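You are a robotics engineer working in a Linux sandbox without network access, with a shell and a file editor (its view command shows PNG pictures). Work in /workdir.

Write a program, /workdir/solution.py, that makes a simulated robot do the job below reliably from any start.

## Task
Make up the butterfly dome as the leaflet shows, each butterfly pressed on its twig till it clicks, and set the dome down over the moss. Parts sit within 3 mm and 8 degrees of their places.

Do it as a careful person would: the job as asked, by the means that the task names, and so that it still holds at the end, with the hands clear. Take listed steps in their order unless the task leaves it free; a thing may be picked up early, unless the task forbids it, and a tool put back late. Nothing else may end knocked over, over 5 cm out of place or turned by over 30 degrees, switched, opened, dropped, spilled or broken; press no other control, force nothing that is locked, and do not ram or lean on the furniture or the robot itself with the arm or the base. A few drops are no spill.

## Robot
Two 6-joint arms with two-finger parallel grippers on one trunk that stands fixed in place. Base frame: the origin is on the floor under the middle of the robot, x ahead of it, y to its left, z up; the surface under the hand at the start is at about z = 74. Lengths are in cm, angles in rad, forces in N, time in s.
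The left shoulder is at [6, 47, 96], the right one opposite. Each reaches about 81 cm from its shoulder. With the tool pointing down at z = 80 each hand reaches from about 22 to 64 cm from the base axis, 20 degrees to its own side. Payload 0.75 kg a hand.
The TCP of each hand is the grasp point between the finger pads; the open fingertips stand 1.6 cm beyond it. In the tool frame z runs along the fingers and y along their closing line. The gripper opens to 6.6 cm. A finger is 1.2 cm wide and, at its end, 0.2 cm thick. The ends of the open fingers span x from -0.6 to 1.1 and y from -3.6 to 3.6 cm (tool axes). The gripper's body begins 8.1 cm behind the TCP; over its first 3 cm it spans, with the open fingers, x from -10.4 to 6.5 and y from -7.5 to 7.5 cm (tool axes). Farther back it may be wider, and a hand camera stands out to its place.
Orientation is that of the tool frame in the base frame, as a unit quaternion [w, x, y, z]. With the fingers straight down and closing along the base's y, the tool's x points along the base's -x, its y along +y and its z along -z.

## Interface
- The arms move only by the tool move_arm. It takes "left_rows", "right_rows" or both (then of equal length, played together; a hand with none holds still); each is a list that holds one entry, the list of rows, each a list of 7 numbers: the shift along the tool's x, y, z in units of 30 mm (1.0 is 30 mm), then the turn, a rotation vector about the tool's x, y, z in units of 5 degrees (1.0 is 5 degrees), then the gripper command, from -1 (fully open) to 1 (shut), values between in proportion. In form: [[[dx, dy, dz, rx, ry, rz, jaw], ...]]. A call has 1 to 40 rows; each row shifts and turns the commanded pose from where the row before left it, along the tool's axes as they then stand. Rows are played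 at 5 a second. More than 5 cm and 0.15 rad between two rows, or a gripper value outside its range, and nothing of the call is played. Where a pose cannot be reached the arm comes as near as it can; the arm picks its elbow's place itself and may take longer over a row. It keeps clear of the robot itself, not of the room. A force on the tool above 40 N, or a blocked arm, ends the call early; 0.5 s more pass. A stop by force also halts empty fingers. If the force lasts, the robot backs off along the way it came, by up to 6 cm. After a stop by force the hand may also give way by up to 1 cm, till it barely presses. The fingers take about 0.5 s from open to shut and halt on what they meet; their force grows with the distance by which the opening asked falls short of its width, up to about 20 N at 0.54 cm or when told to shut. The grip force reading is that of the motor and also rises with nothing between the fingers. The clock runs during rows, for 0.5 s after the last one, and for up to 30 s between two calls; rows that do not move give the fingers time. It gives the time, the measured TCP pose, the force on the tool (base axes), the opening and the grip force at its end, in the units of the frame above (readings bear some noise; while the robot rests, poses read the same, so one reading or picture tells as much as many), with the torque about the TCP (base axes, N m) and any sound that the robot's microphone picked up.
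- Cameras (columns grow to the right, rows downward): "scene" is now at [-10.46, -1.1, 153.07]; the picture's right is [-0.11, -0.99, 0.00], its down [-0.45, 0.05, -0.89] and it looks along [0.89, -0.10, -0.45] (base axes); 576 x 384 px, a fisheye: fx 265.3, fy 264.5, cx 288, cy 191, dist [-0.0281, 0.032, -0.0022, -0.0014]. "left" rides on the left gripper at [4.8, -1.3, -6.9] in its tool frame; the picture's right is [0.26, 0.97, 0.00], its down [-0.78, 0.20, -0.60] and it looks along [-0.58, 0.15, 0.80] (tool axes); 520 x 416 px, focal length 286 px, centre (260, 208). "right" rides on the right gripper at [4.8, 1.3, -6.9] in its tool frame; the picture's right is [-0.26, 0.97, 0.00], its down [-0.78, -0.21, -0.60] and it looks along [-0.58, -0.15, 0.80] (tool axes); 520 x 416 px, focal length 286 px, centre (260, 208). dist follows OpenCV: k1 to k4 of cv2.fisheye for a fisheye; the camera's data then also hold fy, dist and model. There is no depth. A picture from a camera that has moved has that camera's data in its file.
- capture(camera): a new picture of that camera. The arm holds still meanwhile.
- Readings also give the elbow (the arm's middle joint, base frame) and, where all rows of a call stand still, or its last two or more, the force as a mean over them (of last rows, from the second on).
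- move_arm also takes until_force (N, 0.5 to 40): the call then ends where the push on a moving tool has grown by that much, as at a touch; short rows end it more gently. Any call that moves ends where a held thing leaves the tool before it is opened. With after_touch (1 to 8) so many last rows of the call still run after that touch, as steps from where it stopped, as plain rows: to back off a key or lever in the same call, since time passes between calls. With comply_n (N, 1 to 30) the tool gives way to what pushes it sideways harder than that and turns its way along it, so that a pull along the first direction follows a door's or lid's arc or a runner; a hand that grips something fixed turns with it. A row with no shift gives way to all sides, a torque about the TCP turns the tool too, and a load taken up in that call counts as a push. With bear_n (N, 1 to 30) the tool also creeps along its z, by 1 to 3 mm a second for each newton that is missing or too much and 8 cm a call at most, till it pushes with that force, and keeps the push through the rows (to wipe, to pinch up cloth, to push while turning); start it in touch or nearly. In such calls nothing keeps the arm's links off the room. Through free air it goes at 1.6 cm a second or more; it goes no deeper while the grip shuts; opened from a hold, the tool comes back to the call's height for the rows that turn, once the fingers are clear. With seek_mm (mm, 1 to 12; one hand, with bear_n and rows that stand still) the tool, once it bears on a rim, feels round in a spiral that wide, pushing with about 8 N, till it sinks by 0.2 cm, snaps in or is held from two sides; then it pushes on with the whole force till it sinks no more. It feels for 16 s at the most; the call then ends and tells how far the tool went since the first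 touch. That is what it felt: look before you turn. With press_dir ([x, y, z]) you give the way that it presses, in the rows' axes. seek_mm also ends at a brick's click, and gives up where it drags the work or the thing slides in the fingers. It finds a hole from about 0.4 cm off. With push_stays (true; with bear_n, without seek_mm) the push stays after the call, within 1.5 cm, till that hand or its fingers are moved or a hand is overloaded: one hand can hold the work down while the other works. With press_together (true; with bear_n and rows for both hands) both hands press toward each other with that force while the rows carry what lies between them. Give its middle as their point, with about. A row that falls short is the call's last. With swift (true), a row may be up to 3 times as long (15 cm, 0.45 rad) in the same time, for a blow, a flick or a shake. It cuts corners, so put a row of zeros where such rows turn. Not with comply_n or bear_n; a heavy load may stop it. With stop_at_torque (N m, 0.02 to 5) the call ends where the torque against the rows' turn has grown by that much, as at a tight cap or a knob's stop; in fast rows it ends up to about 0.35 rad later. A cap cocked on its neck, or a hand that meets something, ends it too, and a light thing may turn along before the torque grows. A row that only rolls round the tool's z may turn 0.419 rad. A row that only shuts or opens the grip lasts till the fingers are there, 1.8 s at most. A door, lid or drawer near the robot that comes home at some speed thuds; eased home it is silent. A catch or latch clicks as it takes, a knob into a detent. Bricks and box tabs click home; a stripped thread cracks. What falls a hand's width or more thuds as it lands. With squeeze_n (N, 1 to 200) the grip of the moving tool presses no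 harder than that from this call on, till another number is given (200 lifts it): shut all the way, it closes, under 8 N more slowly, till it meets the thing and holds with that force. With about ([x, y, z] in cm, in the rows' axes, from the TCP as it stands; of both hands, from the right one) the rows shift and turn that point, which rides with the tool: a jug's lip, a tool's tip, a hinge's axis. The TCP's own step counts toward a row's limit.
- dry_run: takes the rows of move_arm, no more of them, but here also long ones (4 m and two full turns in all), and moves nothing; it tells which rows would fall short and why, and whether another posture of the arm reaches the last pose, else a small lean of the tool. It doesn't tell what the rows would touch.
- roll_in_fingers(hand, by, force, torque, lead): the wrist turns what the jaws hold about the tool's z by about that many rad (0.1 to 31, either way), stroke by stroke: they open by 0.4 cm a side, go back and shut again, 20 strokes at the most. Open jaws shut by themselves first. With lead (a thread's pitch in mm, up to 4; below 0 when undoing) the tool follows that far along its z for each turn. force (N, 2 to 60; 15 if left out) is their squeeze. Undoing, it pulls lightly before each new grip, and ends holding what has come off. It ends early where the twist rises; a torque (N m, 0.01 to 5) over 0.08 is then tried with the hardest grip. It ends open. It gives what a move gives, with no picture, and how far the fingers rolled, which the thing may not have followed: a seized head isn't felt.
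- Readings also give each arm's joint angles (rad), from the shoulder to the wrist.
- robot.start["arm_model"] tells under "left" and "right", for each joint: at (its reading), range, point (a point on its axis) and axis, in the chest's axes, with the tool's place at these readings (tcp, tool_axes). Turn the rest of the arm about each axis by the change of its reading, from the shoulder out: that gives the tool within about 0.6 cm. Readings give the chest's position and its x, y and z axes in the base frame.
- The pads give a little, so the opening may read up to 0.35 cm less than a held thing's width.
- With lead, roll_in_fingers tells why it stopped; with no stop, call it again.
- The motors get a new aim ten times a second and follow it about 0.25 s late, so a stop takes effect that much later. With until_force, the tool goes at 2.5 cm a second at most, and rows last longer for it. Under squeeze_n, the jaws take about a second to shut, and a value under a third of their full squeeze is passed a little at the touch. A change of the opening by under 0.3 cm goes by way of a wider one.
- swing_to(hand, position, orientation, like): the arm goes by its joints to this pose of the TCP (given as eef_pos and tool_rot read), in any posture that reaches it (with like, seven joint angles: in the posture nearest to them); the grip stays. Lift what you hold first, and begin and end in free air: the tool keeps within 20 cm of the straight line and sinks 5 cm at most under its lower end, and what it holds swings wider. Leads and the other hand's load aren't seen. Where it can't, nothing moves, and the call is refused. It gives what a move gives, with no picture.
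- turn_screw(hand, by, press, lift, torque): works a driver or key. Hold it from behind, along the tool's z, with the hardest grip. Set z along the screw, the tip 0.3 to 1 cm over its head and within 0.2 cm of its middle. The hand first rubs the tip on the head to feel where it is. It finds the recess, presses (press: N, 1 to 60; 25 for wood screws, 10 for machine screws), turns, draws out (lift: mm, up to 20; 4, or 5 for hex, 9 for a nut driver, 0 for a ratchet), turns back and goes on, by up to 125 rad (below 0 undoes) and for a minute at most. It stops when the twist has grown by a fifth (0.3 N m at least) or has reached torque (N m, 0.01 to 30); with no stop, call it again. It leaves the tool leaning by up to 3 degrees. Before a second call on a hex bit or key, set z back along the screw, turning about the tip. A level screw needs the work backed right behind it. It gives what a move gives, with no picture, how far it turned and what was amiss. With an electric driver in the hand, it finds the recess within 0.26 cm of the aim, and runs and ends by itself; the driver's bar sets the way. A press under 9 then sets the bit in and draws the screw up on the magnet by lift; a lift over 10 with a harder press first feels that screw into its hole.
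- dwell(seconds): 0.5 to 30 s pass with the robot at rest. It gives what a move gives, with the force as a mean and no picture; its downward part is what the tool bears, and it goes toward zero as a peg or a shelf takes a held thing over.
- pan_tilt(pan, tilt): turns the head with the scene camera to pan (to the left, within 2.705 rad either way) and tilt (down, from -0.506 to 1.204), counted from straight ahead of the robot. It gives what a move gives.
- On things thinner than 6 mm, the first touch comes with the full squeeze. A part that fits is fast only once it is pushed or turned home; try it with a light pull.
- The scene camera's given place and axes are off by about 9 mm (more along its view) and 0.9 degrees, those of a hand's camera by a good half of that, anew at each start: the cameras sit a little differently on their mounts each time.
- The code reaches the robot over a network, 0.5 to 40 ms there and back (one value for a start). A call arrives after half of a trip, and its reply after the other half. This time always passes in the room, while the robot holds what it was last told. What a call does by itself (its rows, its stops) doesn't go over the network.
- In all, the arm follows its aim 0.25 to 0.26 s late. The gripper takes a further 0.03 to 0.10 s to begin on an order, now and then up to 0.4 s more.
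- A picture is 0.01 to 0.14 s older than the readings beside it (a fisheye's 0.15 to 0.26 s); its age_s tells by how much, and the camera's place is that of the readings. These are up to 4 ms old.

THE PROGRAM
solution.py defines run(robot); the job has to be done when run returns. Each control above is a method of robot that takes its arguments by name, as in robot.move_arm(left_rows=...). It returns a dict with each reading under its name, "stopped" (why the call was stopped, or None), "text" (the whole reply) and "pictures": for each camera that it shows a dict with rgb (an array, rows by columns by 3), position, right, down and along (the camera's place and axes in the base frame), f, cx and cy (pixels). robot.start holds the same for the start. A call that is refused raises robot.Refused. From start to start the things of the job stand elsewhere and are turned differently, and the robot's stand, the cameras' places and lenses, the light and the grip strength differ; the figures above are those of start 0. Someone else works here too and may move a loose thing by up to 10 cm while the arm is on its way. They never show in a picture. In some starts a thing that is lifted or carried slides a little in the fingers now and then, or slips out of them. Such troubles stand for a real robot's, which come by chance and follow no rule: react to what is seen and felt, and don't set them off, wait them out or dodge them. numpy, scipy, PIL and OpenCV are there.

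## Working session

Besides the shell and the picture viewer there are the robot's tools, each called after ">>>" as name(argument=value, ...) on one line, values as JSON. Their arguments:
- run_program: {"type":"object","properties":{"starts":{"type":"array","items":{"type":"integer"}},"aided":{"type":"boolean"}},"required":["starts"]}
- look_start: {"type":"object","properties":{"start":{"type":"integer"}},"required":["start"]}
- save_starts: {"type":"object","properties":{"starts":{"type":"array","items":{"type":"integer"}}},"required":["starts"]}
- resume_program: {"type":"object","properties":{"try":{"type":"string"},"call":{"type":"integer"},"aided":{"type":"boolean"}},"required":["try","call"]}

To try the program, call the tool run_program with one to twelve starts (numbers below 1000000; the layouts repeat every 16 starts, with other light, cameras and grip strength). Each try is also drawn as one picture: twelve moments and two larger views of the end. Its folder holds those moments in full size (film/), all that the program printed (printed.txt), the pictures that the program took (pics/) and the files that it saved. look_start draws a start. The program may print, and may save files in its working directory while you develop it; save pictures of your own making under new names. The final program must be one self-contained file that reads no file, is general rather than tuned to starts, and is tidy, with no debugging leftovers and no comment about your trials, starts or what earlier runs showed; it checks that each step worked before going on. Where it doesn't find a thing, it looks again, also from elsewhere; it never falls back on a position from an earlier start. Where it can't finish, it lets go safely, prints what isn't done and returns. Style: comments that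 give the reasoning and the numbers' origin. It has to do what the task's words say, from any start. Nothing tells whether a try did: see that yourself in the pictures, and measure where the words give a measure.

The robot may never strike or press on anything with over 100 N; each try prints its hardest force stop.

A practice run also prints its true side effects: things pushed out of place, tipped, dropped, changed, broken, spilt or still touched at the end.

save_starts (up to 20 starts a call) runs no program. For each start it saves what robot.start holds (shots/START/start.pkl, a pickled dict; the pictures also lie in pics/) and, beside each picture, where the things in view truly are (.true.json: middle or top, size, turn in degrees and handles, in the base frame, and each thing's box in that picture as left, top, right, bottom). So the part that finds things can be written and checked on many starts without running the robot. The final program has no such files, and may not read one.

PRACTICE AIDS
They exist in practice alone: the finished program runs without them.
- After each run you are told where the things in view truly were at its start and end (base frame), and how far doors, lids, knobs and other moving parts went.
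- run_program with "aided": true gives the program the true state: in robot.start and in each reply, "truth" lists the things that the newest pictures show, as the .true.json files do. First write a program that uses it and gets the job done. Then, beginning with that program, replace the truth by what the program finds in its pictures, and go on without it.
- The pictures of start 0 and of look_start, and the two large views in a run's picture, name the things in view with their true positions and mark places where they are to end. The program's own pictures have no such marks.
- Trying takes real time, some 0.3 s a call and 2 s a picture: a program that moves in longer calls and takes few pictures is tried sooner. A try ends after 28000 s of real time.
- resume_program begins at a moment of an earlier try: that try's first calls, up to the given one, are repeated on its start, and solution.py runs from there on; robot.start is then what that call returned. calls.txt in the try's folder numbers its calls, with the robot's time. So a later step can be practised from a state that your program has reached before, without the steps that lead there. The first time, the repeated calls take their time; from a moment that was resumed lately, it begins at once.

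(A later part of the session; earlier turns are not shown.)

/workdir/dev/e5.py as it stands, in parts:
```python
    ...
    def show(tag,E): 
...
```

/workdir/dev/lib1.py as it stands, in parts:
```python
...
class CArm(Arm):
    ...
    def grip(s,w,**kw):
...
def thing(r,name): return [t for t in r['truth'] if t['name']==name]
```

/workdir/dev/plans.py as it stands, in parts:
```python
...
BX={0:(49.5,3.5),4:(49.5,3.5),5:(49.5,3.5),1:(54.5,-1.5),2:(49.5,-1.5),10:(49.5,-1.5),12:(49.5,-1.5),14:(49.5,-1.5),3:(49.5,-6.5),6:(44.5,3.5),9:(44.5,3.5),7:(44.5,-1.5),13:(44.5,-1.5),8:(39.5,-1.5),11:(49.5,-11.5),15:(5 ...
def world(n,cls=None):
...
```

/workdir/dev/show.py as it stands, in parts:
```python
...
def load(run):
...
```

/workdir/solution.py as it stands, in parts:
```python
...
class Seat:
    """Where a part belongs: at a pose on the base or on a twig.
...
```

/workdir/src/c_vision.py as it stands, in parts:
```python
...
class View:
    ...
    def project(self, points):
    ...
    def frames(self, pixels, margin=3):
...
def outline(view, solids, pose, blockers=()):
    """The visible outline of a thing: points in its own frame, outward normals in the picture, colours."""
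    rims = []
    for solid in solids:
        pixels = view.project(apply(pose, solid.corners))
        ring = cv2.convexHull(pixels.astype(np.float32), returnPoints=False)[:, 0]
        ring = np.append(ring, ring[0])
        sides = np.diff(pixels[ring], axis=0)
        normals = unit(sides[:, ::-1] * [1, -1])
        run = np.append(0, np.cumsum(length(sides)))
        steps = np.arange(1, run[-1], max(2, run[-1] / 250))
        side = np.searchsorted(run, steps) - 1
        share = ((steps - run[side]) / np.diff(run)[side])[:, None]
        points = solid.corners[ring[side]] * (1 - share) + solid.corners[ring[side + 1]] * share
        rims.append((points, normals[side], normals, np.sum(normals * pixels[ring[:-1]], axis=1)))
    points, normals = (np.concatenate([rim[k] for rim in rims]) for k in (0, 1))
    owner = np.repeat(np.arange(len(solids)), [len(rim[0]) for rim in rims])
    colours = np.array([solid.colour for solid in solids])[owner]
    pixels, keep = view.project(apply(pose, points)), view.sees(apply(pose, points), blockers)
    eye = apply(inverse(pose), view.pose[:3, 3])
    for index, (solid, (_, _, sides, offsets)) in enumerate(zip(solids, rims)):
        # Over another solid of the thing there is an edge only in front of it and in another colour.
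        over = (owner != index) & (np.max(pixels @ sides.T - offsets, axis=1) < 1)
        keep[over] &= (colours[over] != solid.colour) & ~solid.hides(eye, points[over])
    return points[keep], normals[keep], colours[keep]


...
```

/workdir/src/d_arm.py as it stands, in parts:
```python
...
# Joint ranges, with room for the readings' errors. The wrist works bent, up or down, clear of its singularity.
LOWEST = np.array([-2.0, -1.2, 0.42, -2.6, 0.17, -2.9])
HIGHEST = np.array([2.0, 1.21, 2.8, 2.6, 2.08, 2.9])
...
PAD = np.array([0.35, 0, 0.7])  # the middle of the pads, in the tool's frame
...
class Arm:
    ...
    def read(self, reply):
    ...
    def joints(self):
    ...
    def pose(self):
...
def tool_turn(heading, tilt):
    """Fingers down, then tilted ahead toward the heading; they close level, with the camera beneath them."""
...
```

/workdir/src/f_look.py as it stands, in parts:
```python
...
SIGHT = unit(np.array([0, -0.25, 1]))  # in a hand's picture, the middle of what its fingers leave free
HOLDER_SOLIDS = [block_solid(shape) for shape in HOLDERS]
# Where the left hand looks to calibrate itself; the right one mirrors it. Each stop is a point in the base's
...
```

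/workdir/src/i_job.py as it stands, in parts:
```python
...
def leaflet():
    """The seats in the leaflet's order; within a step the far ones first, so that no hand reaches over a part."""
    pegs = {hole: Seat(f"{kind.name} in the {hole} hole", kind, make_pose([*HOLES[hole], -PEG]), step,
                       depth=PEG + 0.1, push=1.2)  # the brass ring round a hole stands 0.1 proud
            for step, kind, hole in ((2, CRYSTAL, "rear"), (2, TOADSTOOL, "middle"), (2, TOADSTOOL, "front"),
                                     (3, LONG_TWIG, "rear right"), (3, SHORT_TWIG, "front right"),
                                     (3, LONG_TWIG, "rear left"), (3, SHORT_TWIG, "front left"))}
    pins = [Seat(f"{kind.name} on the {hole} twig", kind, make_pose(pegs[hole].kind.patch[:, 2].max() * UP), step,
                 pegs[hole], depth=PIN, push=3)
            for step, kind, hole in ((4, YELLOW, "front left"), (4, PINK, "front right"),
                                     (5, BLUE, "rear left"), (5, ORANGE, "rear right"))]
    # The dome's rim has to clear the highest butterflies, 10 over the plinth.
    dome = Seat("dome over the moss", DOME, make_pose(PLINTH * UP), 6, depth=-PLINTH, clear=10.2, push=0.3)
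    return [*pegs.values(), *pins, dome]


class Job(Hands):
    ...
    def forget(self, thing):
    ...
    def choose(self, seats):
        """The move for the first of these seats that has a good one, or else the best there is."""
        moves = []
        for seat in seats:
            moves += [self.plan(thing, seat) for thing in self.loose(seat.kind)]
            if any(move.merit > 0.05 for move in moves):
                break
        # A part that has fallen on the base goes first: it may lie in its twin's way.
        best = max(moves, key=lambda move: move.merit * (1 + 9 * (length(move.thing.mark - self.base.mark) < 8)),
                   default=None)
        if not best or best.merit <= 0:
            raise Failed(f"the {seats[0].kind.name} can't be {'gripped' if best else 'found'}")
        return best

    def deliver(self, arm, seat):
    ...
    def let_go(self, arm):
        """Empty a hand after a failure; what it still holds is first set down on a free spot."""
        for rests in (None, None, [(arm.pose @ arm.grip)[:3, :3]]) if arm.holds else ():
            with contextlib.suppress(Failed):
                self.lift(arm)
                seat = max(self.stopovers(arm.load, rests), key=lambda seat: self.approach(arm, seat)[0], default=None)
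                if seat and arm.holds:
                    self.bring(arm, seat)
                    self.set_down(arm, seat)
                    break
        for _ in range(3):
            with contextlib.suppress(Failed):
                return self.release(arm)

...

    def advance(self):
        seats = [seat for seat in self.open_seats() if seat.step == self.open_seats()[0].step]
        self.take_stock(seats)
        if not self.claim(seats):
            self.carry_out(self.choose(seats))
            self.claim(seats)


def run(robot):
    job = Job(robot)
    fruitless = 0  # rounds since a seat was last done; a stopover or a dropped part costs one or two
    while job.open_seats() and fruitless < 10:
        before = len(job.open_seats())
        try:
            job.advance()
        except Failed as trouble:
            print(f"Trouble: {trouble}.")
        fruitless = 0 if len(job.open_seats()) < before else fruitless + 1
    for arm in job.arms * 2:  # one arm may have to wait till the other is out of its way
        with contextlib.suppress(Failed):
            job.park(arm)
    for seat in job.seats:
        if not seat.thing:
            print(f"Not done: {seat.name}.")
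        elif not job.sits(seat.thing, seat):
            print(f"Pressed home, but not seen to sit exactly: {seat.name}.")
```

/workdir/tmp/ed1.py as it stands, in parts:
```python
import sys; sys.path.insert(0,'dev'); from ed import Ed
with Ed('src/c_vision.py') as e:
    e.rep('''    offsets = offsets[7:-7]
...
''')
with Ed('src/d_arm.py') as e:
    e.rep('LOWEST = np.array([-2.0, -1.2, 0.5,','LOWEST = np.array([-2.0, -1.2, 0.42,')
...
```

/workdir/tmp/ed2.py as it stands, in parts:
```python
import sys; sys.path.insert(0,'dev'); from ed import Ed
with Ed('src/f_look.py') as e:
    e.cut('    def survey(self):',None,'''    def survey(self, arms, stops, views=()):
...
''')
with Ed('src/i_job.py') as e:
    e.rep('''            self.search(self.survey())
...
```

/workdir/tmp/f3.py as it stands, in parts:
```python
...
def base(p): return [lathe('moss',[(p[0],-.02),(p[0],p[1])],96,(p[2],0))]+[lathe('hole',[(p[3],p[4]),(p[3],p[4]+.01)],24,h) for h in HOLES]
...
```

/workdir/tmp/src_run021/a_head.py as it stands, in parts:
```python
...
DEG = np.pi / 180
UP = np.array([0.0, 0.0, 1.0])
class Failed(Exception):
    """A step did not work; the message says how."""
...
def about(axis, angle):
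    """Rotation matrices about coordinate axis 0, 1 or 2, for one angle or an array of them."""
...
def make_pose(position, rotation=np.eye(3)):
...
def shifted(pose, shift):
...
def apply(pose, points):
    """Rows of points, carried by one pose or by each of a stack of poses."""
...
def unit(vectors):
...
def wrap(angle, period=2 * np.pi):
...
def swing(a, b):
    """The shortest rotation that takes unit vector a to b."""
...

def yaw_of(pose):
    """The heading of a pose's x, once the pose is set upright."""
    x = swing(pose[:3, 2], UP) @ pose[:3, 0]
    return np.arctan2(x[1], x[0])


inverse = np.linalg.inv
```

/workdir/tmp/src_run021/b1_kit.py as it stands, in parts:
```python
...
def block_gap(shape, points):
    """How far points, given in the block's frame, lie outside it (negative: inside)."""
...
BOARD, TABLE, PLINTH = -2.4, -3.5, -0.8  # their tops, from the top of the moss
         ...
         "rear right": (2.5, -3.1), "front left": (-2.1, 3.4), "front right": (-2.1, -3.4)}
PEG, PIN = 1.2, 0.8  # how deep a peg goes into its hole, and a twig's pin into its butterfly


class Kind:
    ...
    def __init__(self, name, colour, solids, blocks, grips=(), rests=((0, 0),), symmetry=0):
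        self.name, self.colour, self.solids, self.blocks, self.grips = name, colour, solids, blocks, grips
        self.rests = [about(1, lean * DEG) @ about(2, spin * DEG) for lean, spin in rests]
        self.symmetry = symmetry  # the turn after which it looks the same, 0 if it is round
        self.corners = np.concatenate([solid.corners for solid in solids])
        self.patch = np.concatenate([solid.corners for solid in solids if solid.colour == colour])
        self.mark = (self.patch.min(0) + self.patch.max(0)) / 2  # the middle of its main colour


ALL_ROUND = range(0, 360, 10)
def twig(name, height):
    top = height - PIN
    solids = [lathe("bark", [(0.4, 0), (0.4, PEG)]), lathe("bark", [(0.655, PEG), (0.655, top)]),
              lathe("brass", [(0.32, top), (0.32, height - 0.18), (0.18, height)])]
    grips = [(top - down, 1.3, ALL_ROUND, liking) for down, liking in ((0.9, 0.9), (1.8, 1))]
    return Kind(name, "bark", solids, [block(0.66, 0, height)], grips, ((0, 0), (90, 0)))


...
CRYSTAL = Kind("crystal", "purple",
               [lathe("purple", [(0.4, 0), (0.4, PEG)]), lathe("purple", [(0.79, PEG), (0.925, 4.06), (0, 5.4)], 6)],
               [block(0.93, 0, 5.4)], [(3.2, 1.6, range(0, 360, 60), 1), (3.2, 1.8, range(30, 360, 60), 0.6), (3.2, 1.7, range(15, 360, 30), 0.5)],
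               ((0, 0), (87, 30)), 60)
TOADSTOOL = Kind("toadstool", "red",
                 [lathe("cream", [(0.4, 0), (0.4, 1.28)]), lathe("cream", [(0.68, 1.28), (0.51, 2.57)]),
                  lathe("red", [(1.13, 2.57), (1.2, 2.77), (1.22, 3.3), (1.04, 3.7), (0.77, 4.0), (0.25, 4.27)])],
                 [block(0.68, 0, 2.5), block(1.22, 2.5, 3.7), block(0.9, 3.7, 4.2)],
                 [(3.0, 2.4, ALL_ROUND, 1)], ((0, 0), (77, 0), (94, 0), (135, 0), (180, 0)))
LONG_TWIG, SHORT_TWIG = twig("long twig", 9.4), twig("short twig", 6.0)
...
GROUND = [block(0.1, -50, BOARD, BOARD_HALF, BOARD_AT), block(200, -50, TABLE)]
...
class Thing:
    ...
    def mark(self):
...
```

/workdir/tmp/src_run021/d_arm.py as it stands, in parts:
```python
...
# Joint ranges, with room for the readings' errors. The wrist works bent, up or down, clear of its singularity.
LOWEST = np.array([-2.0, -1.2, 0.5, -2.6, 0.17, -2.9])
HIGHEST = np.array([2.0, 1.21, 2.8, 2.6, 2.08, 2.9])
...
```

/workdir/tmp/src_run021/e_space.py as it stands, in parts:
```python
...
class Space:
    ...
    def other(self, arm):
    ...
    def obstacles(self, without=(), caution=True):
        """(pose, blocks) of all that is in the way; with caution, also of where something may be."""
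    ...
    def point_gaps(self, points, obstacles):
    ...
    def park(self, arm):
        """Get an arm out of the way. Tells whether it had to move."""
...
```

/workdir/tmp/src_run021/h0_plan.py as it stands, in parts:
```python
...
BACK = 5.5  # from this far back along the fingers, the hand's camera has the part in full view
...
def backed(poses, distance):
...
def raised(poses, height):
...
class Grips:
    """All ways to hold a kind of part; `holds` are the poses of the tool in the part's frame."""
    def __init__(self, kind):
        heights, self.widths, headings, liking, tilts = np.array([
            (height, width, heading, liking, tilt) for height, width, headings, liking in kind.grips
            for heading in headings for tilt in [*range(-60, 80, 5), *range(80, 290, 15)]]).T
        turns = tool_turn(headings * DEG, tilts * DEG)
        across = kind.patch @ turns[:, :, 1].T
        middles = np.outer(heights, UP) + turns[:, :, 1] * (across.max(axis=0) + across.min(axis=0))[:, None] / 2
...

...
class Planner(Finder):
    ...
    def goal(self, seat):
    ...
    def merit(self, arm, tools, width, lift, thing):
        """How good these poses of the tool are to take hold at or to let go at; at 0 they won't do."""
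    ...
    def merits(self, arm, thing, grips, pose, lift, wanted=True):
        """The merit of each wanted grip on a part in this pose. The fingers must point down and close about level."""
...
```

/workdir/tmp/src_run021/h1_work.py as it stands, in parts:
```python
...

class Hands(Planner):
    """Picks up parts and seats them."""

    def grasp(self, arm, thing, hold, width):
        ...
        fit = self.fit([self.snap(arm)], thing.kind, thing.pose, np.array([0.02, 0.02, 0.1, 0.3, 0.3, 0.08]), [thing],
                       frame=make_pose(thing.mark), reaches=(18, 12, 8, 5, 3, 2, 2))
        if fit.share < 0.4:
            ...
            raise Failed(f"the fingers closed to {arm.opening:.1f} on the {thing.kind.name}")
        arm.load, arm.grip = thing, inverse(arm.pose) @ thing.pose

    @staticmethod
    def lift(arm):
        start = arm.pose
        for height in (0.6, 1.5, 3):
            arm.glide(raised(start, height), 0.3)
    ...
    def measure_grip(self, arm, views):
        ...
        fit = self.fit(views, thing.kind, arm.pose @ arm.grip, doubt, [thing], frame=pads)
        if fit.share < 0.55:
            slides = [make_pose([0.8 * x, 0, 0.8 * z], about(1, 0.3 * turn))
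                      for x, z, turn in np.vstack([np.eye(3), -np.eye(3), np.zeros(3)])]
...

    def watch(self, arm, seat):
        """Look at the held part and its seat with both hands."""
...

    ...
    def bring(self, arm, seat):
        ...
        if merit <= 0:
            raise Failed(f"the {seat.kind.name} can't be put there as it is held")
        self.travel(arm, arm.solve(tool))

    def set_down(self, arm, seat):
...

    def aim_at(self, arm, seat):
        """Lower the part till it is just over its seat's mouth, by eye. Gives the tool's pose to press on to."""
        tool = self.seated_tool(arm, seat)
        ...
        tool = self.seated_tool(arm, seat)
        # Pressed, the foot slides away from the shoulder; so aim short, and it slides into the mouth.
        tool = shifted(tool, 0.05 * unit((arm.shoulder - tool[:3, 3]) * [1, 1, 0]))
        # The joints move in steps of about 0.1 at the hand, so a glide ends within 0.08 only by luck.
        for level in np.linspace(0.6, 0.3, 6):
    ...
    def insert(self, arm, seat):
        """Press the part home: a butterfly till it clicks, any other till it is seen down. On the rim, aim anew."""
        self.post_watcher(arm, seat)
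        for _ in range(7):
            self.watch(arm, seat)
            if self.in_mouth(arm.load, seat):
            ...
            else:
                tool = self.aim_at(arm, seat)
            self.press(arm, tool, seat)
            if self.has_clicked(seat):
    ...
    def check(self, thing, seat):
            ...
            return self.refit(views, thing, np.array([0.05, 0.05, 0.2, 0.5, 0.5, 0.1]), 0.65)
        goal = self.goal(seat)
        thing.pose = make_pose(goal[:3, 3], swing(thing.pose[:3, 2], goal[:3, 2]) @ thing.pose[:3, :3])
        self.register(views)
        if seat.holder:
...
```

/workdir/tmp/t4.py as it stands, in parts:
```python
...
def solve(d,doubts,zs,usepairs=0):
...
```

```bash
cd /workdir; for n in 0 1 3 7 8 13 14 15; do python3 dev/presses.py 021_start$n | cut -c1-2 | tr -d '\n'; echo; done
cat > tmp/ed3.py <<'E'
import sys; sys.path.insert(0,'dev'); from ed import Ed
with Ed('src/c_vision.py') as e:
    e.rep('''        steps = np.arange(1, run[-1], max(2, run[-1] / 250))
''','''        steps = np.arange(1, run[-1], np.clip(run[-1] / 250, 2, 3.5))
''')
    e.rep('''        rims.append((points, normals[side], normals,''','''        framed = view.frames(view.project(apply(pose, points)))
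        rims.append((points[framed], normals[side[framed]], normals,''')
with Ed('src/b1_kit.py') as e:
    e.rep('''    grips = [(top - down, 1.3, ALL_ROUND, liking) for down, liking in ((0.9, 0.9), (1.8, 1))]
''','''    # Held low, it swings less in the fingers, and the hand's camera has its foot in view.
    grips = [(top - down, 1.3, ALL_ROUND, 0.82 + 0.08 * down) for down in (0.9, 1.8, 3.2) if top - down > 3]
''')
with Ed('src/h1_work.py') as e:
    e.rep('''        arm.load, arm.grip = thing, inverse(arm.pose) @ thing.pose

''','''        arm.load, arm.grip = thing, inverse(arm.pose) @ thing.pose
        if thing.kind is CRYSTAL and arm.opening < 1.52:  # so narrow only with two flats turned to the pads
            askew = wrap(np.arctan2(arm.grip[1, 1], arm.grip[1, 0]) - 30 * DEG, 60 * DEG)
            arm.grip = arm.grip @ make_pose([0, 0, 0], about(2, askew))

''')
    e.cut('        if fit.share < 0.55:\n','    def watch(','''        if fit.share < 0.6:
            slides = [make_pose([0.8 * x, 0, 0.8 * z], about(1, 0.3 * turn))
                      for x, z, turn in np.vstack([np.eye(3), -np.eye(3), np.zeros(3)])]
            best = max((self.fit(views, thing.kind, pads @ slide @ make_pose(-PAD) @ arm.grip, 2 * doubt, [thing],
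                                 frame=pads, reaches=WIDE) for slide in slides), key=lambda fit: fit.share)
            fit = best if best.share > fit.share + 0.1 else fit
        if fit.shares.max() < 0.3 or not arm.holds:
            raise Failed(f"the {thing.kind.name} can't be made out in the fingers")
        thing.pose = fit.pose
        if thing.kind.symmetry < 360:  # its outline hardly tells how it is turned about its axis
            thing.pose = aligned(arm.pose @ arm.grip, fit.pose)
        arm.grip = inverse(arm.pose) @ thing.pose

''')
    e.rep('''            raise Failed(f"the {seat.kind.name} can't be put there as it is held")
''','''            raise Failed(f"the {seat.kind.name} can't be put there as it is held")
        self.park(self.other(arm))
''')
    e.rep('frame=make_pose(thing.mark), reaches=(18, 12, 8, 5, 3, 2, 2))','frame=make_pose(thing.mark), reaches=WIDE)')
    e.rep('''    def aim_at(self, arm, seat):
''','''    def aim_at(self, arm, seat, aside):
''')
    e.rep('''        # Pressed, the foot slides away from the shoulder; so aim short, and it slides into the mouth.
        tool = shifted(tool, 0.05 * unit((arm.shoulder - tool[:3, 3]) * [1, 1, 0]))
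''','''        tool = shifted(tool, about(2, arm.joints[0]) @ [*aside, 0])
''')
    e.rep('''        for _ in range(7):
            self.watch(arm, seat)''','''        for aside in AIMS:
            self.watch(arm, seat)''')
    e.rep('self.aim_at(arm, seat)\n','self.aim_at(arm, seat, aside)\n')
    e.rep('''        goal = self.goal(seat)
        thing.pose = make_pose(goal[:3, 3], swing(thing.pose[:3, 2], goal[:3, 2]) @ thing.pose[:3, :3])
''','''        thing.pose = aligned(thing.pose, self.goal(seat))
''')
    e.rep('''class Hands(Planner):
''','''# Where to aim, try after try: outward from the shoulder and across that. Pressed, a foot slides outward, so
# the aim is short; a mouth catches it from 0.13 off, so later tries are spread that far against a steady error.
AIMS = [(-0.05, 0), (-0.05, 0), (-0.12, 0.12), (-0.12, -0.12), (-0.25, 0), (0.05, 0.1), (0.05, -0.1)]


class Hands(Planner):
''')
with Ed('src/a_head.py') as e:
    e.rep('''def yaw_of(pose):''','''def aligned(pose, other):
    """A pose, brought onto the other's origin and z axis with the least turn."""
    return make_pose(other[:3, 3], swing(pose[:3, 2], other[:3, 2]) @ pose[:3, :3])


def yaw_of(pose):''')
with Ed('src/f_look.py') as e:
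    e.rep('''HOLDER_SOLIDS = [''','''WIDE = (24, 18, 12, 8, 5, 3, 2, 2)  # search widths for a fit from a poor guess
HOLDER_SOLIDS = [''')
E
python3 tmp/ed3.py; (python3 dev/search.py 021_start11 021_start3 021_start7 021_start13 021_start15 > tmp/o1.txt &  python3 dev/recal.py 021_start11 021_start3 021_start15 > tmp/o2.txt; python3 dev/plans.py 12 15 11 >> tmp/o2.txt; wait); cat tmp/o1.txt tmp/o2.txt
```

```text
--OK--OK----OKOK--OK--OK--OKOKOKOKOK
OKOKOKOKOKOKOKOKOKOKOKOK
--OKOK------OK--OKOKOKOKOKOKOKOK--OK
OKOKOK--OKOK--OKOKOKOKOKOK----OK
OKOKOK----OKOKOK--OKOKOKOK--OK
OK--OK----
--OKOKOK----------------OKOK--OKOKOKOKOKOKOK
OK--OK------OKOK--OK--OKOKOKOKOKOKOK--OK
021_start11 missing ['short twig'] [31] 17s
   do 4 0/0 0 | cr 5 0/0 3 | to 4 0/0 0 | to 3 0/0 0 | lo 5 1/0 0 | sh 4 0/0 0 | lo 5 1/0 0 | ye 5 0/0 -0 | pi 5 0/0 0 | bl 5 0/0 0 | or 6 0/0 0
021_start3 missing [] [17] 13s
   do 0 0/0 0 | cr 0 0/0 -1 | to 1 77/77 0 | to 2 0/0 0 | lo 1 1/0 0 | sh 5 0/0 0 | sh 0 0/0 0 | lo 1 0/0 0 | ye 1 0/0 0 | pi 1 0/0 -0 | bl 1 0/0 0 | or 4 0/0 -0
021_start7 missing [] [17] 15s
   do 5 0/0 0 | cr 4 87/87 0 | to 4 0/0 0 | to 3 0/0 0 | sh 6 0/0 0 | lo 3 0/0 0 | sh 5 0/0 0 | lo 3 1/0 0 | ye 3 0/0 1 | pi 3 0/0 0 | bl 1 0/0 1 | or 3 0/0 1
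021_start13 missing [] [17] 16s
   do 2 0/0 0 | cr 2 0/0 -5 | to 1 0/0 0 | to 4 90/94 0 | lo 1 1/0 0 | sh 1 0/0 0 | sh 1 0/0 0 | lo 2 0/0 0 | ye 2 0/0 0 | pi 3 0/0 -1 | bl 2 0/0 -1 | or 3 0/0 -0
021_start15 missing [] [19] 20s
   do 4 0/0 0 | cr 3 0/0 -2 | to 3 0/0 0 | to 3 0/0 0 | lo 4 0/0 0 | sh 3 0/0 0 | sh 3 0/0 0 | lo 3 0/0 0 | ye 2 0/0 -0 | pi 3 0/0 0 | bl 3 0/0 0 | or 3 0/0 0
021_start11 bbb.b..bbbb....b base err [-0.14  0.25  0.04] n 14 15 rms [0.21 0.19 0.13] max 0.45
021_start3 bbbbb..bbbb.b..b base err [0.17 0.04 0.04] n 11 14 rms [0.05 0.1  0.11] max 0.27
021_start15 bbb.b..bbbb.b..b base err [-0.08  0.25  0.05] n 7 14 rms [0.11 0.24 0.06] max 0.38
12 cr 0.75 r40 | to 0.82 l30 | to 0.01 l60 | lo 1.00 r40 | sh 0.80 l30 | lo 1.08 l30 | sh 0.89 l30 | ye 0.87 r20 | pi 0.78 r20 | bl 0.74 r25 | or 0.88 r15 | do 1.02 r30
15 cr 0.10 l30 VIA [-13.   7.] lean 0 0.36 r50 (2s) | to 0.73 r40 | to 0.72 l35 | lo 0.65 r50 | sh 0.56 l45 | lo 0.90 l45 | sh 0.85 l40 | ye 0.41 r50 | pi 0.95 r25 | bl 0.22 r25 VIA [-13.  -7.] lean 0 0.80 l45 (1s) | or 0.77 r45 | do 0.90 r50
11 cr 0.88 r30 | to 0.69 r35 | to 0.16 l55 | lo 1.09 r30 | sh 0.87 r25 | lo 1.02 r35 | sh 0.86 l35 | ye 0.90 r30 | pi 0.78 r20 | bl 0.89 r30 | or 0.86 r10 | do 1.04 r30
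```

```bash
cd /workdir; cat > tmp/t7.py <<'E'
import sys; sys.argv=sys.argv[:1]; __name__='x'
exec(open('dev/plans.py').read())
b=world(12); th=max((t for t in b.things if t.kind is TOADSTOOL),key=lambda t:t.mark[0]); arm=b.arms[0]
nat=np.arctan2(*(th.mark-arm.shoulder)[1::-1])
for tilt,dh in ((45,0),(48,0),(50,0),(50,-10),(55,-10),(55,-15),(55,-20),(60,-25)):
    R=tool_turn(nat+dh*DEG,tilt*DEG); T=make_pose(th.pose[:3,3]+3*UP-R@PAD,R)
    st=np.stack([T,backed(T,2),backed(T,BACK),raised(T,1.5),raised(T,3)]); j=arm.solve(st,False)
    print(tilt,dh,'elbow',j[:,2],'roll',j[:,3],'pitch',j[:,4],b.merit(arm,T[None],2.4,3,th))
E
python3 tmp/t7.py
```

```text
45 0 elbow [0.37 0.67 0.94 0.39 0.4 ] roll [0. 0. 0. 0. 0.] pitch [0.65 0.52 0.42 0.66 0.68] [0.]
48 0 elbow [0.55 0.77 1.03 0.56 0.57] roll [0. 0. 0. 0. 0.] pitch [0.49 0.4  0.31 0.51 0.53] [0.]
50 0 elbow [0.62 0.83 1.08 0.64 0.65] roll [0. 0. 0. 0. 0.] pitch [0.41 0.33 0.24 0.43 0.45] [0.]
50 -10 elbow [0.58 0.79 1.04 0.59 0.6 ] roll [-0.38 -0.46 -0.6  -0.36 -0.35] pitch [0.47 0.4  0.32 0.49 0.51] [0.]
55 -10 elbow [0.72 0.9  1.14 0.74 0.75] roll [-0.62 -0.8  -1.12 -0.59 -0.56] pitch [0.32 0.26 0.22 0.33 0.35] [0.]
55 -15 elbow [0.66 0.86 1.1  0.68 0.7 ] roll [-0.75 -0.91 -1.15 -0.73 -0.7 ] pitch [0.41 0.36 0.32 0.42 0.43] [0.]
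55 -20 elbow [0.58 0.79 1.04 0.6  0.61] roll [-0.81 -0.95 -1.13 -0.79 -0.77] pitch [0.51 0.46 0.43 0.52 0.53] [0.]
60 -25 elbow [0.57 0.79 1.04 0.6  0.62] roll [-1.07 -1.22 -1.39 -1.06 -1.04] pitch [0.55 0.53 0.53 0.56 0.57] [0.]
```

```bash
cd /workdir; cat > tmp/ed4.py <<'E'
import sys; sys.path.insert(0,'dev'); from ed import Ed
with Ed('src/d_arm.py') as e:
    e.rep('LOWEST = np.array([-2.0, -1.2, 0.42,','LOWEST = np.array([-2.0, -1.2, 0.5,')
with Ed('src/h0_plan.py') as e:
    e.rep('[*range(-60, 80, 5), *range(80, 290, 15)]','[*range(-60, 44, 5), *range(44, 66, 2), *range(66, 290, 14)]')
with Ed('src/b1_kit.py') as e:
    e.rep('[(3.0, 2.4, ALL_ROUND, 1)], ((0, 0),','[(3.0, 2.4, ALL_ROUND, 1), (3.4, 2.4, ALL_ROUND, 0.6)],\n                 ((0, 0),')
E
python3 tmp/ed4.py; cat > dev/cover.py <<'E'
import sys; a=sys.argv[1:]; sys.argv=sys.argv[:1]; __name__='x'
exec(open('dev/plans.py').read())
rng=np.random.default_rng(0)
for n in map(int,a):
    b=world(n); b.things=[t for t in b.things if t.kind not in(CRYSTAL,TOADSTOOL)]; G={k:Grips(k) for k in (CRYSTAL,TOADSTOOL)}; print('layout',n,BX[n],'(upright toadstool | lying toadstool | lying crystal)')
    for x in range(18,-22,-4):
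        line=''
        for k,rest in ((TOADSTOOL,0),(TOADSTOOL,1),(CRYSTAL,1)):
          for y in range(36,-10,-4):
            R=about(2,rng.uniform(0,7))@k.rests[rest]; c=k.corners@R.T; z=BOARD if block_gap(GROUND[0],np.array([x,y,-5.]))<0 else TABLE
            P=b.base.pose@make_pose([x,y,z]-np.r_[(c.min(0)+c.max(0))[:2]/2,c[:,2].min()],R); th=Thing(k,P)
            if b.point_gaps(apply(P,k.corners),b.obstacles(caution=False)).min()<.5: line+=' .'; continue
            m=max((b.merits(arm,th,G[k],P,3)*G[k].liking).max() for arm in b.arms)
            line+=' '+('X' if m<=0 else '!' if m<.03 else str(min(9,int(m*10))))
          line+='   |'
        print('%3d'%x,line,flush=True)
E
(python3 dev/cover.py 12 > tmp/o1.txt & python3 dev/cover.py 7 > tmp/o2.txt; python3 dev/plans.py 12 >> tmp/o2.txt; wait); cat tmp/o1.txt tmp/o2.txt
```

```text
layout 12 (49.5, -1.5) (upright toadstool | lying toadstool | lying crystal)
 18  ! 6 8 8 7 4 5 2 X X X X   | X ! ! ! ! X X ! X X X X   | X ! 0 0 X X X X X X X X   |
 14  4 9 9 9 9 8 8 7 7 4 1 X   | ! 4 7 4 4 2 6 X 1 X X X   | X 1 3 1 4 1 X X 3 X X X   |
 10  8 9 9 9 9 . 9 . . . . .   | X 5 5 7 4 . ! . . . . .   | 0 4 4 . 1 . 0 . . . . .   |
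  6  9 9 9 . 9 . 6 . . . . .   | ! 8 . . . . 0 . . . . .   | ! 4 . . 1 . ! . . . . .   |
  2  9 9 9 . 9 . 8 . . . . .   | 6 7 . . 4 . 3 . . . . .   | 3 4 . . . . 1 . . . . .   |
 -2  9 9 9 . 9 . 9 . . . . .   | 7 7 . . 2 . 1 . . . . .   | 4 4 . . 1 . . . . . . .   |
 -6  9 9 9 . 9 . 9 . . . . .   | 7 8 . . 1 . 1 . . . . .   | 4 4 . . 2 . . . . . . .   |
-10  9 9 9 . 9 . 9 . . . . .   | 7 7 . . 3 . . . . . . .   | 4 4 . . 2 . 1 . . . . .   |
-14  9 9 9 9 9 . 9 9 9 9 9 9   | 7 8 5 5 1 . 8 8 8 8 8 8   | 4 4 4 2 . . . 4 4 4 4 4   |
-18  9 9 9 9 9 9 9 9 9 9 9 9   | 8 6 6 6 6 5 6 6 6 6 6 5   | 2 3 3 3 3 3 3 3 3 3 3 3   |
layout 7 (44.5, -1.5) (upright toadstool | lying toadstool | lying crystal)
 18  ! 6 8 8 7 5 7 6 3 3 3 X   | X ! ! ! 0 2 0 3 X X X X   | X ! 0 0 ! X X 2 X X ! X   |
 14  5 9 9 9 9 9 9 9 9 8 8 0   | ! 4 7 4 4 4 6 2 4 1 X X   | X 1 4 4 4 1 1 1 3 3 X X   |
 10  8 9 9 9 9 . 9 . . . . .   | X 8 5 7 7 . 2 . . . . .   | 0 4 4 . 1 . 3 . . . . .   |
  6  9 9 9 . 9 . 8 . . . . .   | ! 8 . . . . 1 . . . . .   | ! 4 . . 1 . 0 . . . . .   |
  2  9 9 9 . 9 . 9 . . . . .   | 6 7 . . 4 . 3 . . . . .   | 3 4 . . . . 1 . . . . .   |
 -2  9 9 9 . 9 . 9 . . . . .   | 7 7 . . 2 . 1 . . . . .   | 4 4 . . 1 . . . . . . .   |
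 -6  9 9 9 . 9 . 9 . . . . .   | 7 8 . . 1 . 1 . . . . .   | 4 4 . . 2 . . . . . . .   |
-10  9 9 9 . 9 . 9 . . . . .   | 6 7 . . 2 . . . . . . .   | 4 4 . . 2 . 1 . . . . .   |
-14  9 9 9 9 9 . 9 9 9 9 9 9   | 7 8 5 5 1 . 6 8 8 7 8 7   | 4 4 4 2 . . . 4 4 4 4 4   |
-18  9 9 9 9 9 9 9 9 9 9 9 9   | 8 5 6 5 6 5 6 6 6 6 6 5   | 2 3 3 3 2 3 3 3 3 3 3 3   |
12 cr 0.75 r40 | to 0.82 l30 | to 0.34 l52 | lo 1.00 r40 | sh 0.80 l30 | lo 1.08 l30 | sh 0.89 l30 | ye 0.87 r20 | pi 0.75 r25 | bl 0.72 r30 | or 0.81 r15 | do 1.00 r35
```

```bash
cd /workdir; grep -hE "CHECK.*butterfly" runs/021_start{0,1,3,7,8,14,15}/trace.txt | sed 's/  */ /g; s/butterfly on the.*True//; s/CHECK//' | cut -d' ' -f2- | paste - - - - | cut -c1-220; grep -E "pink" runs/021_start3/trace.txt | sed 's/  */ /g' | cut -c1-170; python3 - <<'E'
import sys; sys.argv=sys.argv[:1]; __name__='x'
exec(open('dev/show.py').read())
for n in (0,1,3,7,8,14,15):
    V=load('021_start%d'%n)[0]; H={}
    for d in V:
        for t in d['truth']:
            if 'butterfly' in t['name'] and t['centre'][2]>82 and 'leaf' not in t['name']:
                h=H.setdefault(t['name'][:2],[]); 
                if abs(t['centre'][2]-82.4)<.15 or abs(t['centre'][2]-85.8)<.15:
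                    if not h or h[-1]!=(t['yaw'],t['tilt']): h.append((t['yaw'],t['tilt']))
    print(n,H)
E
```

```text
 yellow  [ 0.06 -0.04 0.11] lean 1.1 yaw 0	 pink  [0.07 0.06 0.15] lean 1.6 yaw 0	 blue  [ 0.01 -0.02 0.12] lean 1.1 yaw 1	 orange  [-0.05 -0.06 0.19] lean 0.6 yaw -1
 yellow  [-0.01 0.04 0.09] lean 1.8 yaw -1	 pink  [0.1 0.06 0.13] lean 1.3 yaw -1	 blue  [ 0.08 -0.04 0.11] lean 0.8 yaw 0	 orange  [0.07 0.07 0.08] lean 0.4 yaw -0
 yellow  [0.07 0.1 0.13] lean 1.7 yaw -1	 pink  [0.02 0.11 0.22] lean 3.3 yaw 1	 blue  [0.02 0. 0.19] lean 0.3 yaw -0	 orange  [0.01 0.01 0.15] lean 1.4 yaw 0
 yellow  [0.09 0.04 0.12] lean 2.3 yaw -1	 pink  [0.01 0.06 0.04] lean 2.1 yaw -0	 blue  [0.1 0.08 0.11] lean 2.1 yaw -1	 orange  [-0.09 0. 0.18] lean 0.9 yaw -0
 yellow  [0.01 0.07 0.14] lean 2.2 yaw -2	 pink  [-0. -0.04 0.16] lean 0.2 yaw -0	 blue  [-0.04 0.04 0.17] lean 0.3 yaw -1	 orange  [-0.06 -0. 0.17] lean 1.2 yaw -1
 yellow  [ 0.01 -0.02 0.09] lean 1.2 yaw 0	 pink  [0.04 0.03 0.14] lean 1.2 yaw -0	 blue  [0. 0.02 0.11] lean 0.7 yaw -1	 orange  [-0.04 -0.05 0.13] lean 1.8 yaw -1
 yellow  [0.11 0.18 0.06] lean 2.7 yaw -3	 pink  [0.06 0.07 0.12] lean 2.2 yaw -2	 blue  [-0.03 0.03 0.12] lean 0.7 yaw 1	 orange  [ 0.03 -0.09 0.12] lean 0.1 yaw -0
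110 found pink butterfly [ 45.2 -29.93 75.78] lean 0.2 yaw -0
873 PLAN pink butterfly on the front right twig from [ 45.19 -29.93 77.12] 0.77 right [ 45.41 -29.78 77.86] tilt 20 head -33 pink but 0.1s
894 fit 199 pink butterfly [0.87] [192] [ 45.15 -29.91 75.89] lean 0.8 yaw 0 moved [-0.04 0.03 0.1 ] | truth err [ 0.04 0.11 -0.24] tilt 0 yaw 0.0
908 fit 200 pink butterfly [0.84] [284] [ 45.16 -30.02 78.76] lean 0.6 yaw -0 moved [ 0.1 0.09 -0.03] | truth err [ 0.05 0.09 -0.27] tilt 0 yaw 0.0
928 fit 204 pink butterfly [0.8 0.75] [295 28] [47.42 -9.84 84.15] lean 1.9 yaw 8 moved [-0.07 -0.01 -0. ] | truth err [ 0.13 0.08 -0.28] tilt 1 yaw 8.0
933 fit 209 pink butterfly [0.8 0.61] [294 28] [ 47.8 -10.19 82.61] lean 1.1 yaw 5 moved [-0.05 0.02 0.03] | truth err [ 0.1 0.1 -0.22] tilt 2 yaw 5.0
948 fit 215 pink butterfly [0.59 0.84] [ 66 194] [ 47.8 -10.12 81.14] lean 1.6 yaw 5 moved [-0.05 0.04 0.22] | truth err [ 0.18 0.01 -0.39] tilt 0 yaw 5.0
948 CHECK pink butterfly on the front right twig True [0.02 0.11 0.22] lean 3.3 yaw 1
0 {'ye': [(-90.0, 0)], 'pi': [(-90.0, 0)], 'bl': [(-89.0, 0)], 'or': [(-91.0, 0)]}
1 {'ye': [(-91.0, 0)], 'pi': [(-91.0, 0)], 'bl': [(-88.0, 0)], 'or': [(-89.0, 0)]}
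3 {'ye': [(-88.0, 0)], 'pi': [(-85.0, 0)], 'bl': [(-88.0, 0)], 'or': [(-89.0, 0)]}
7 {'ye': [(-91.0, 0)], 'pi': [(-92.0, 0)], 'bl': [(-92.0, 0)], 'or': [(-91.0, 0)]}
8 {'ye': [(-91.0, 0)], 'pi': [(-88.0, 2), (-90.0, 0)], 'bl': [(-90.0, 0)], 'or': [(-91.0, 0)]}
14 {'ye': [(-90.0, 0)], 'pi': [(-91.0, 0)], 'bl': [(-90.0, 0)], 'or': [(-90.0, 0)]}
15 {'ye': [(-91.0, 1), (-94.0, 0)], 'pi': [(-91.0, 0)], 'bl': [(-91.0, 0)], 'or': [(-93.0, 0)]}
```

```bash
cd /workdir; cat > tmp/ed5.py <<'E'
import sys; sys.path.insert(0,'dev'); from ed import Ed
with Ed('src/i_job.py') as e:
    e.rep('''    pins = [Seat(f"{kind.name} on the {hole} twig", kind, make_pose(pegs[hole].kind.patch[:, 2].max() * UP), step,
                 pegs[hole], depth=PIN, push=3)
''','''    pins = [Seat(f"{kind.name} on the {hole} twig", kind, make_pose((pegs[hole].kind.height - SOCKET) * UP), step,
                 pegs[hole], depth=SOCKET, push=3)
''')
    e.rep('''        for rests in (None, None, [(arm.pose''','''        with contextlib.suppress(Failed):
            self.park(self.other(arm))
        for rests in (None, None, [(arm.pose''')
    e.rep('''    def advance(self):''','''    def clear_hands(self):
        for arm in self.arms * 2:  # one arm may have to wait till the other is out of its way
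            with contextlib.suppress(Failed):
                self.park(arm)

    def advance(self):''')
    e.rep('''            print(f"Trouble: {trouble}.")
''','''            print(f"Trouble: {trouble}.")
            job.clear_hands()
''')
    e.rep('''    for arm in job.arms * 2:  # one arm may have to wait till the other is out of its way
        with contextlib.suppress(Failed):
            job.park(arm)
''','''    job.clear_hands()
''')
    e.rep('''        if not best or best.merit <= 0:
''','''        if not best or best.merit <= 0:
            for thing in {move.thing for move in moves}:  # a second look may show it otherwise
                self.forget(thing)
''')
with Ed('src/b1_kit.py') as e:
    e.rep('''PEG, PIN = 1.2, 0.8  # how deep a peg goes into its hole, and a twig's pin into its butterfly
''','''PEG, PIN, SOCKET = 1.2, 0.8, 0.7  # the length of a peg and of a twig's pin, and how deep that goes into a butterfly
''')
    e.rep('''        self.patch = np''','''        self.height = self.corners[:, 2].max()
        self.patch = np''')
E
python3 tmp/ed5.py; cat src/*.py dev/debug.py > solution.py; python3 -c "
import solution"; python3 -m pyflakes solution.py 2>/dev/null | head
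```

```text
(no output)
```

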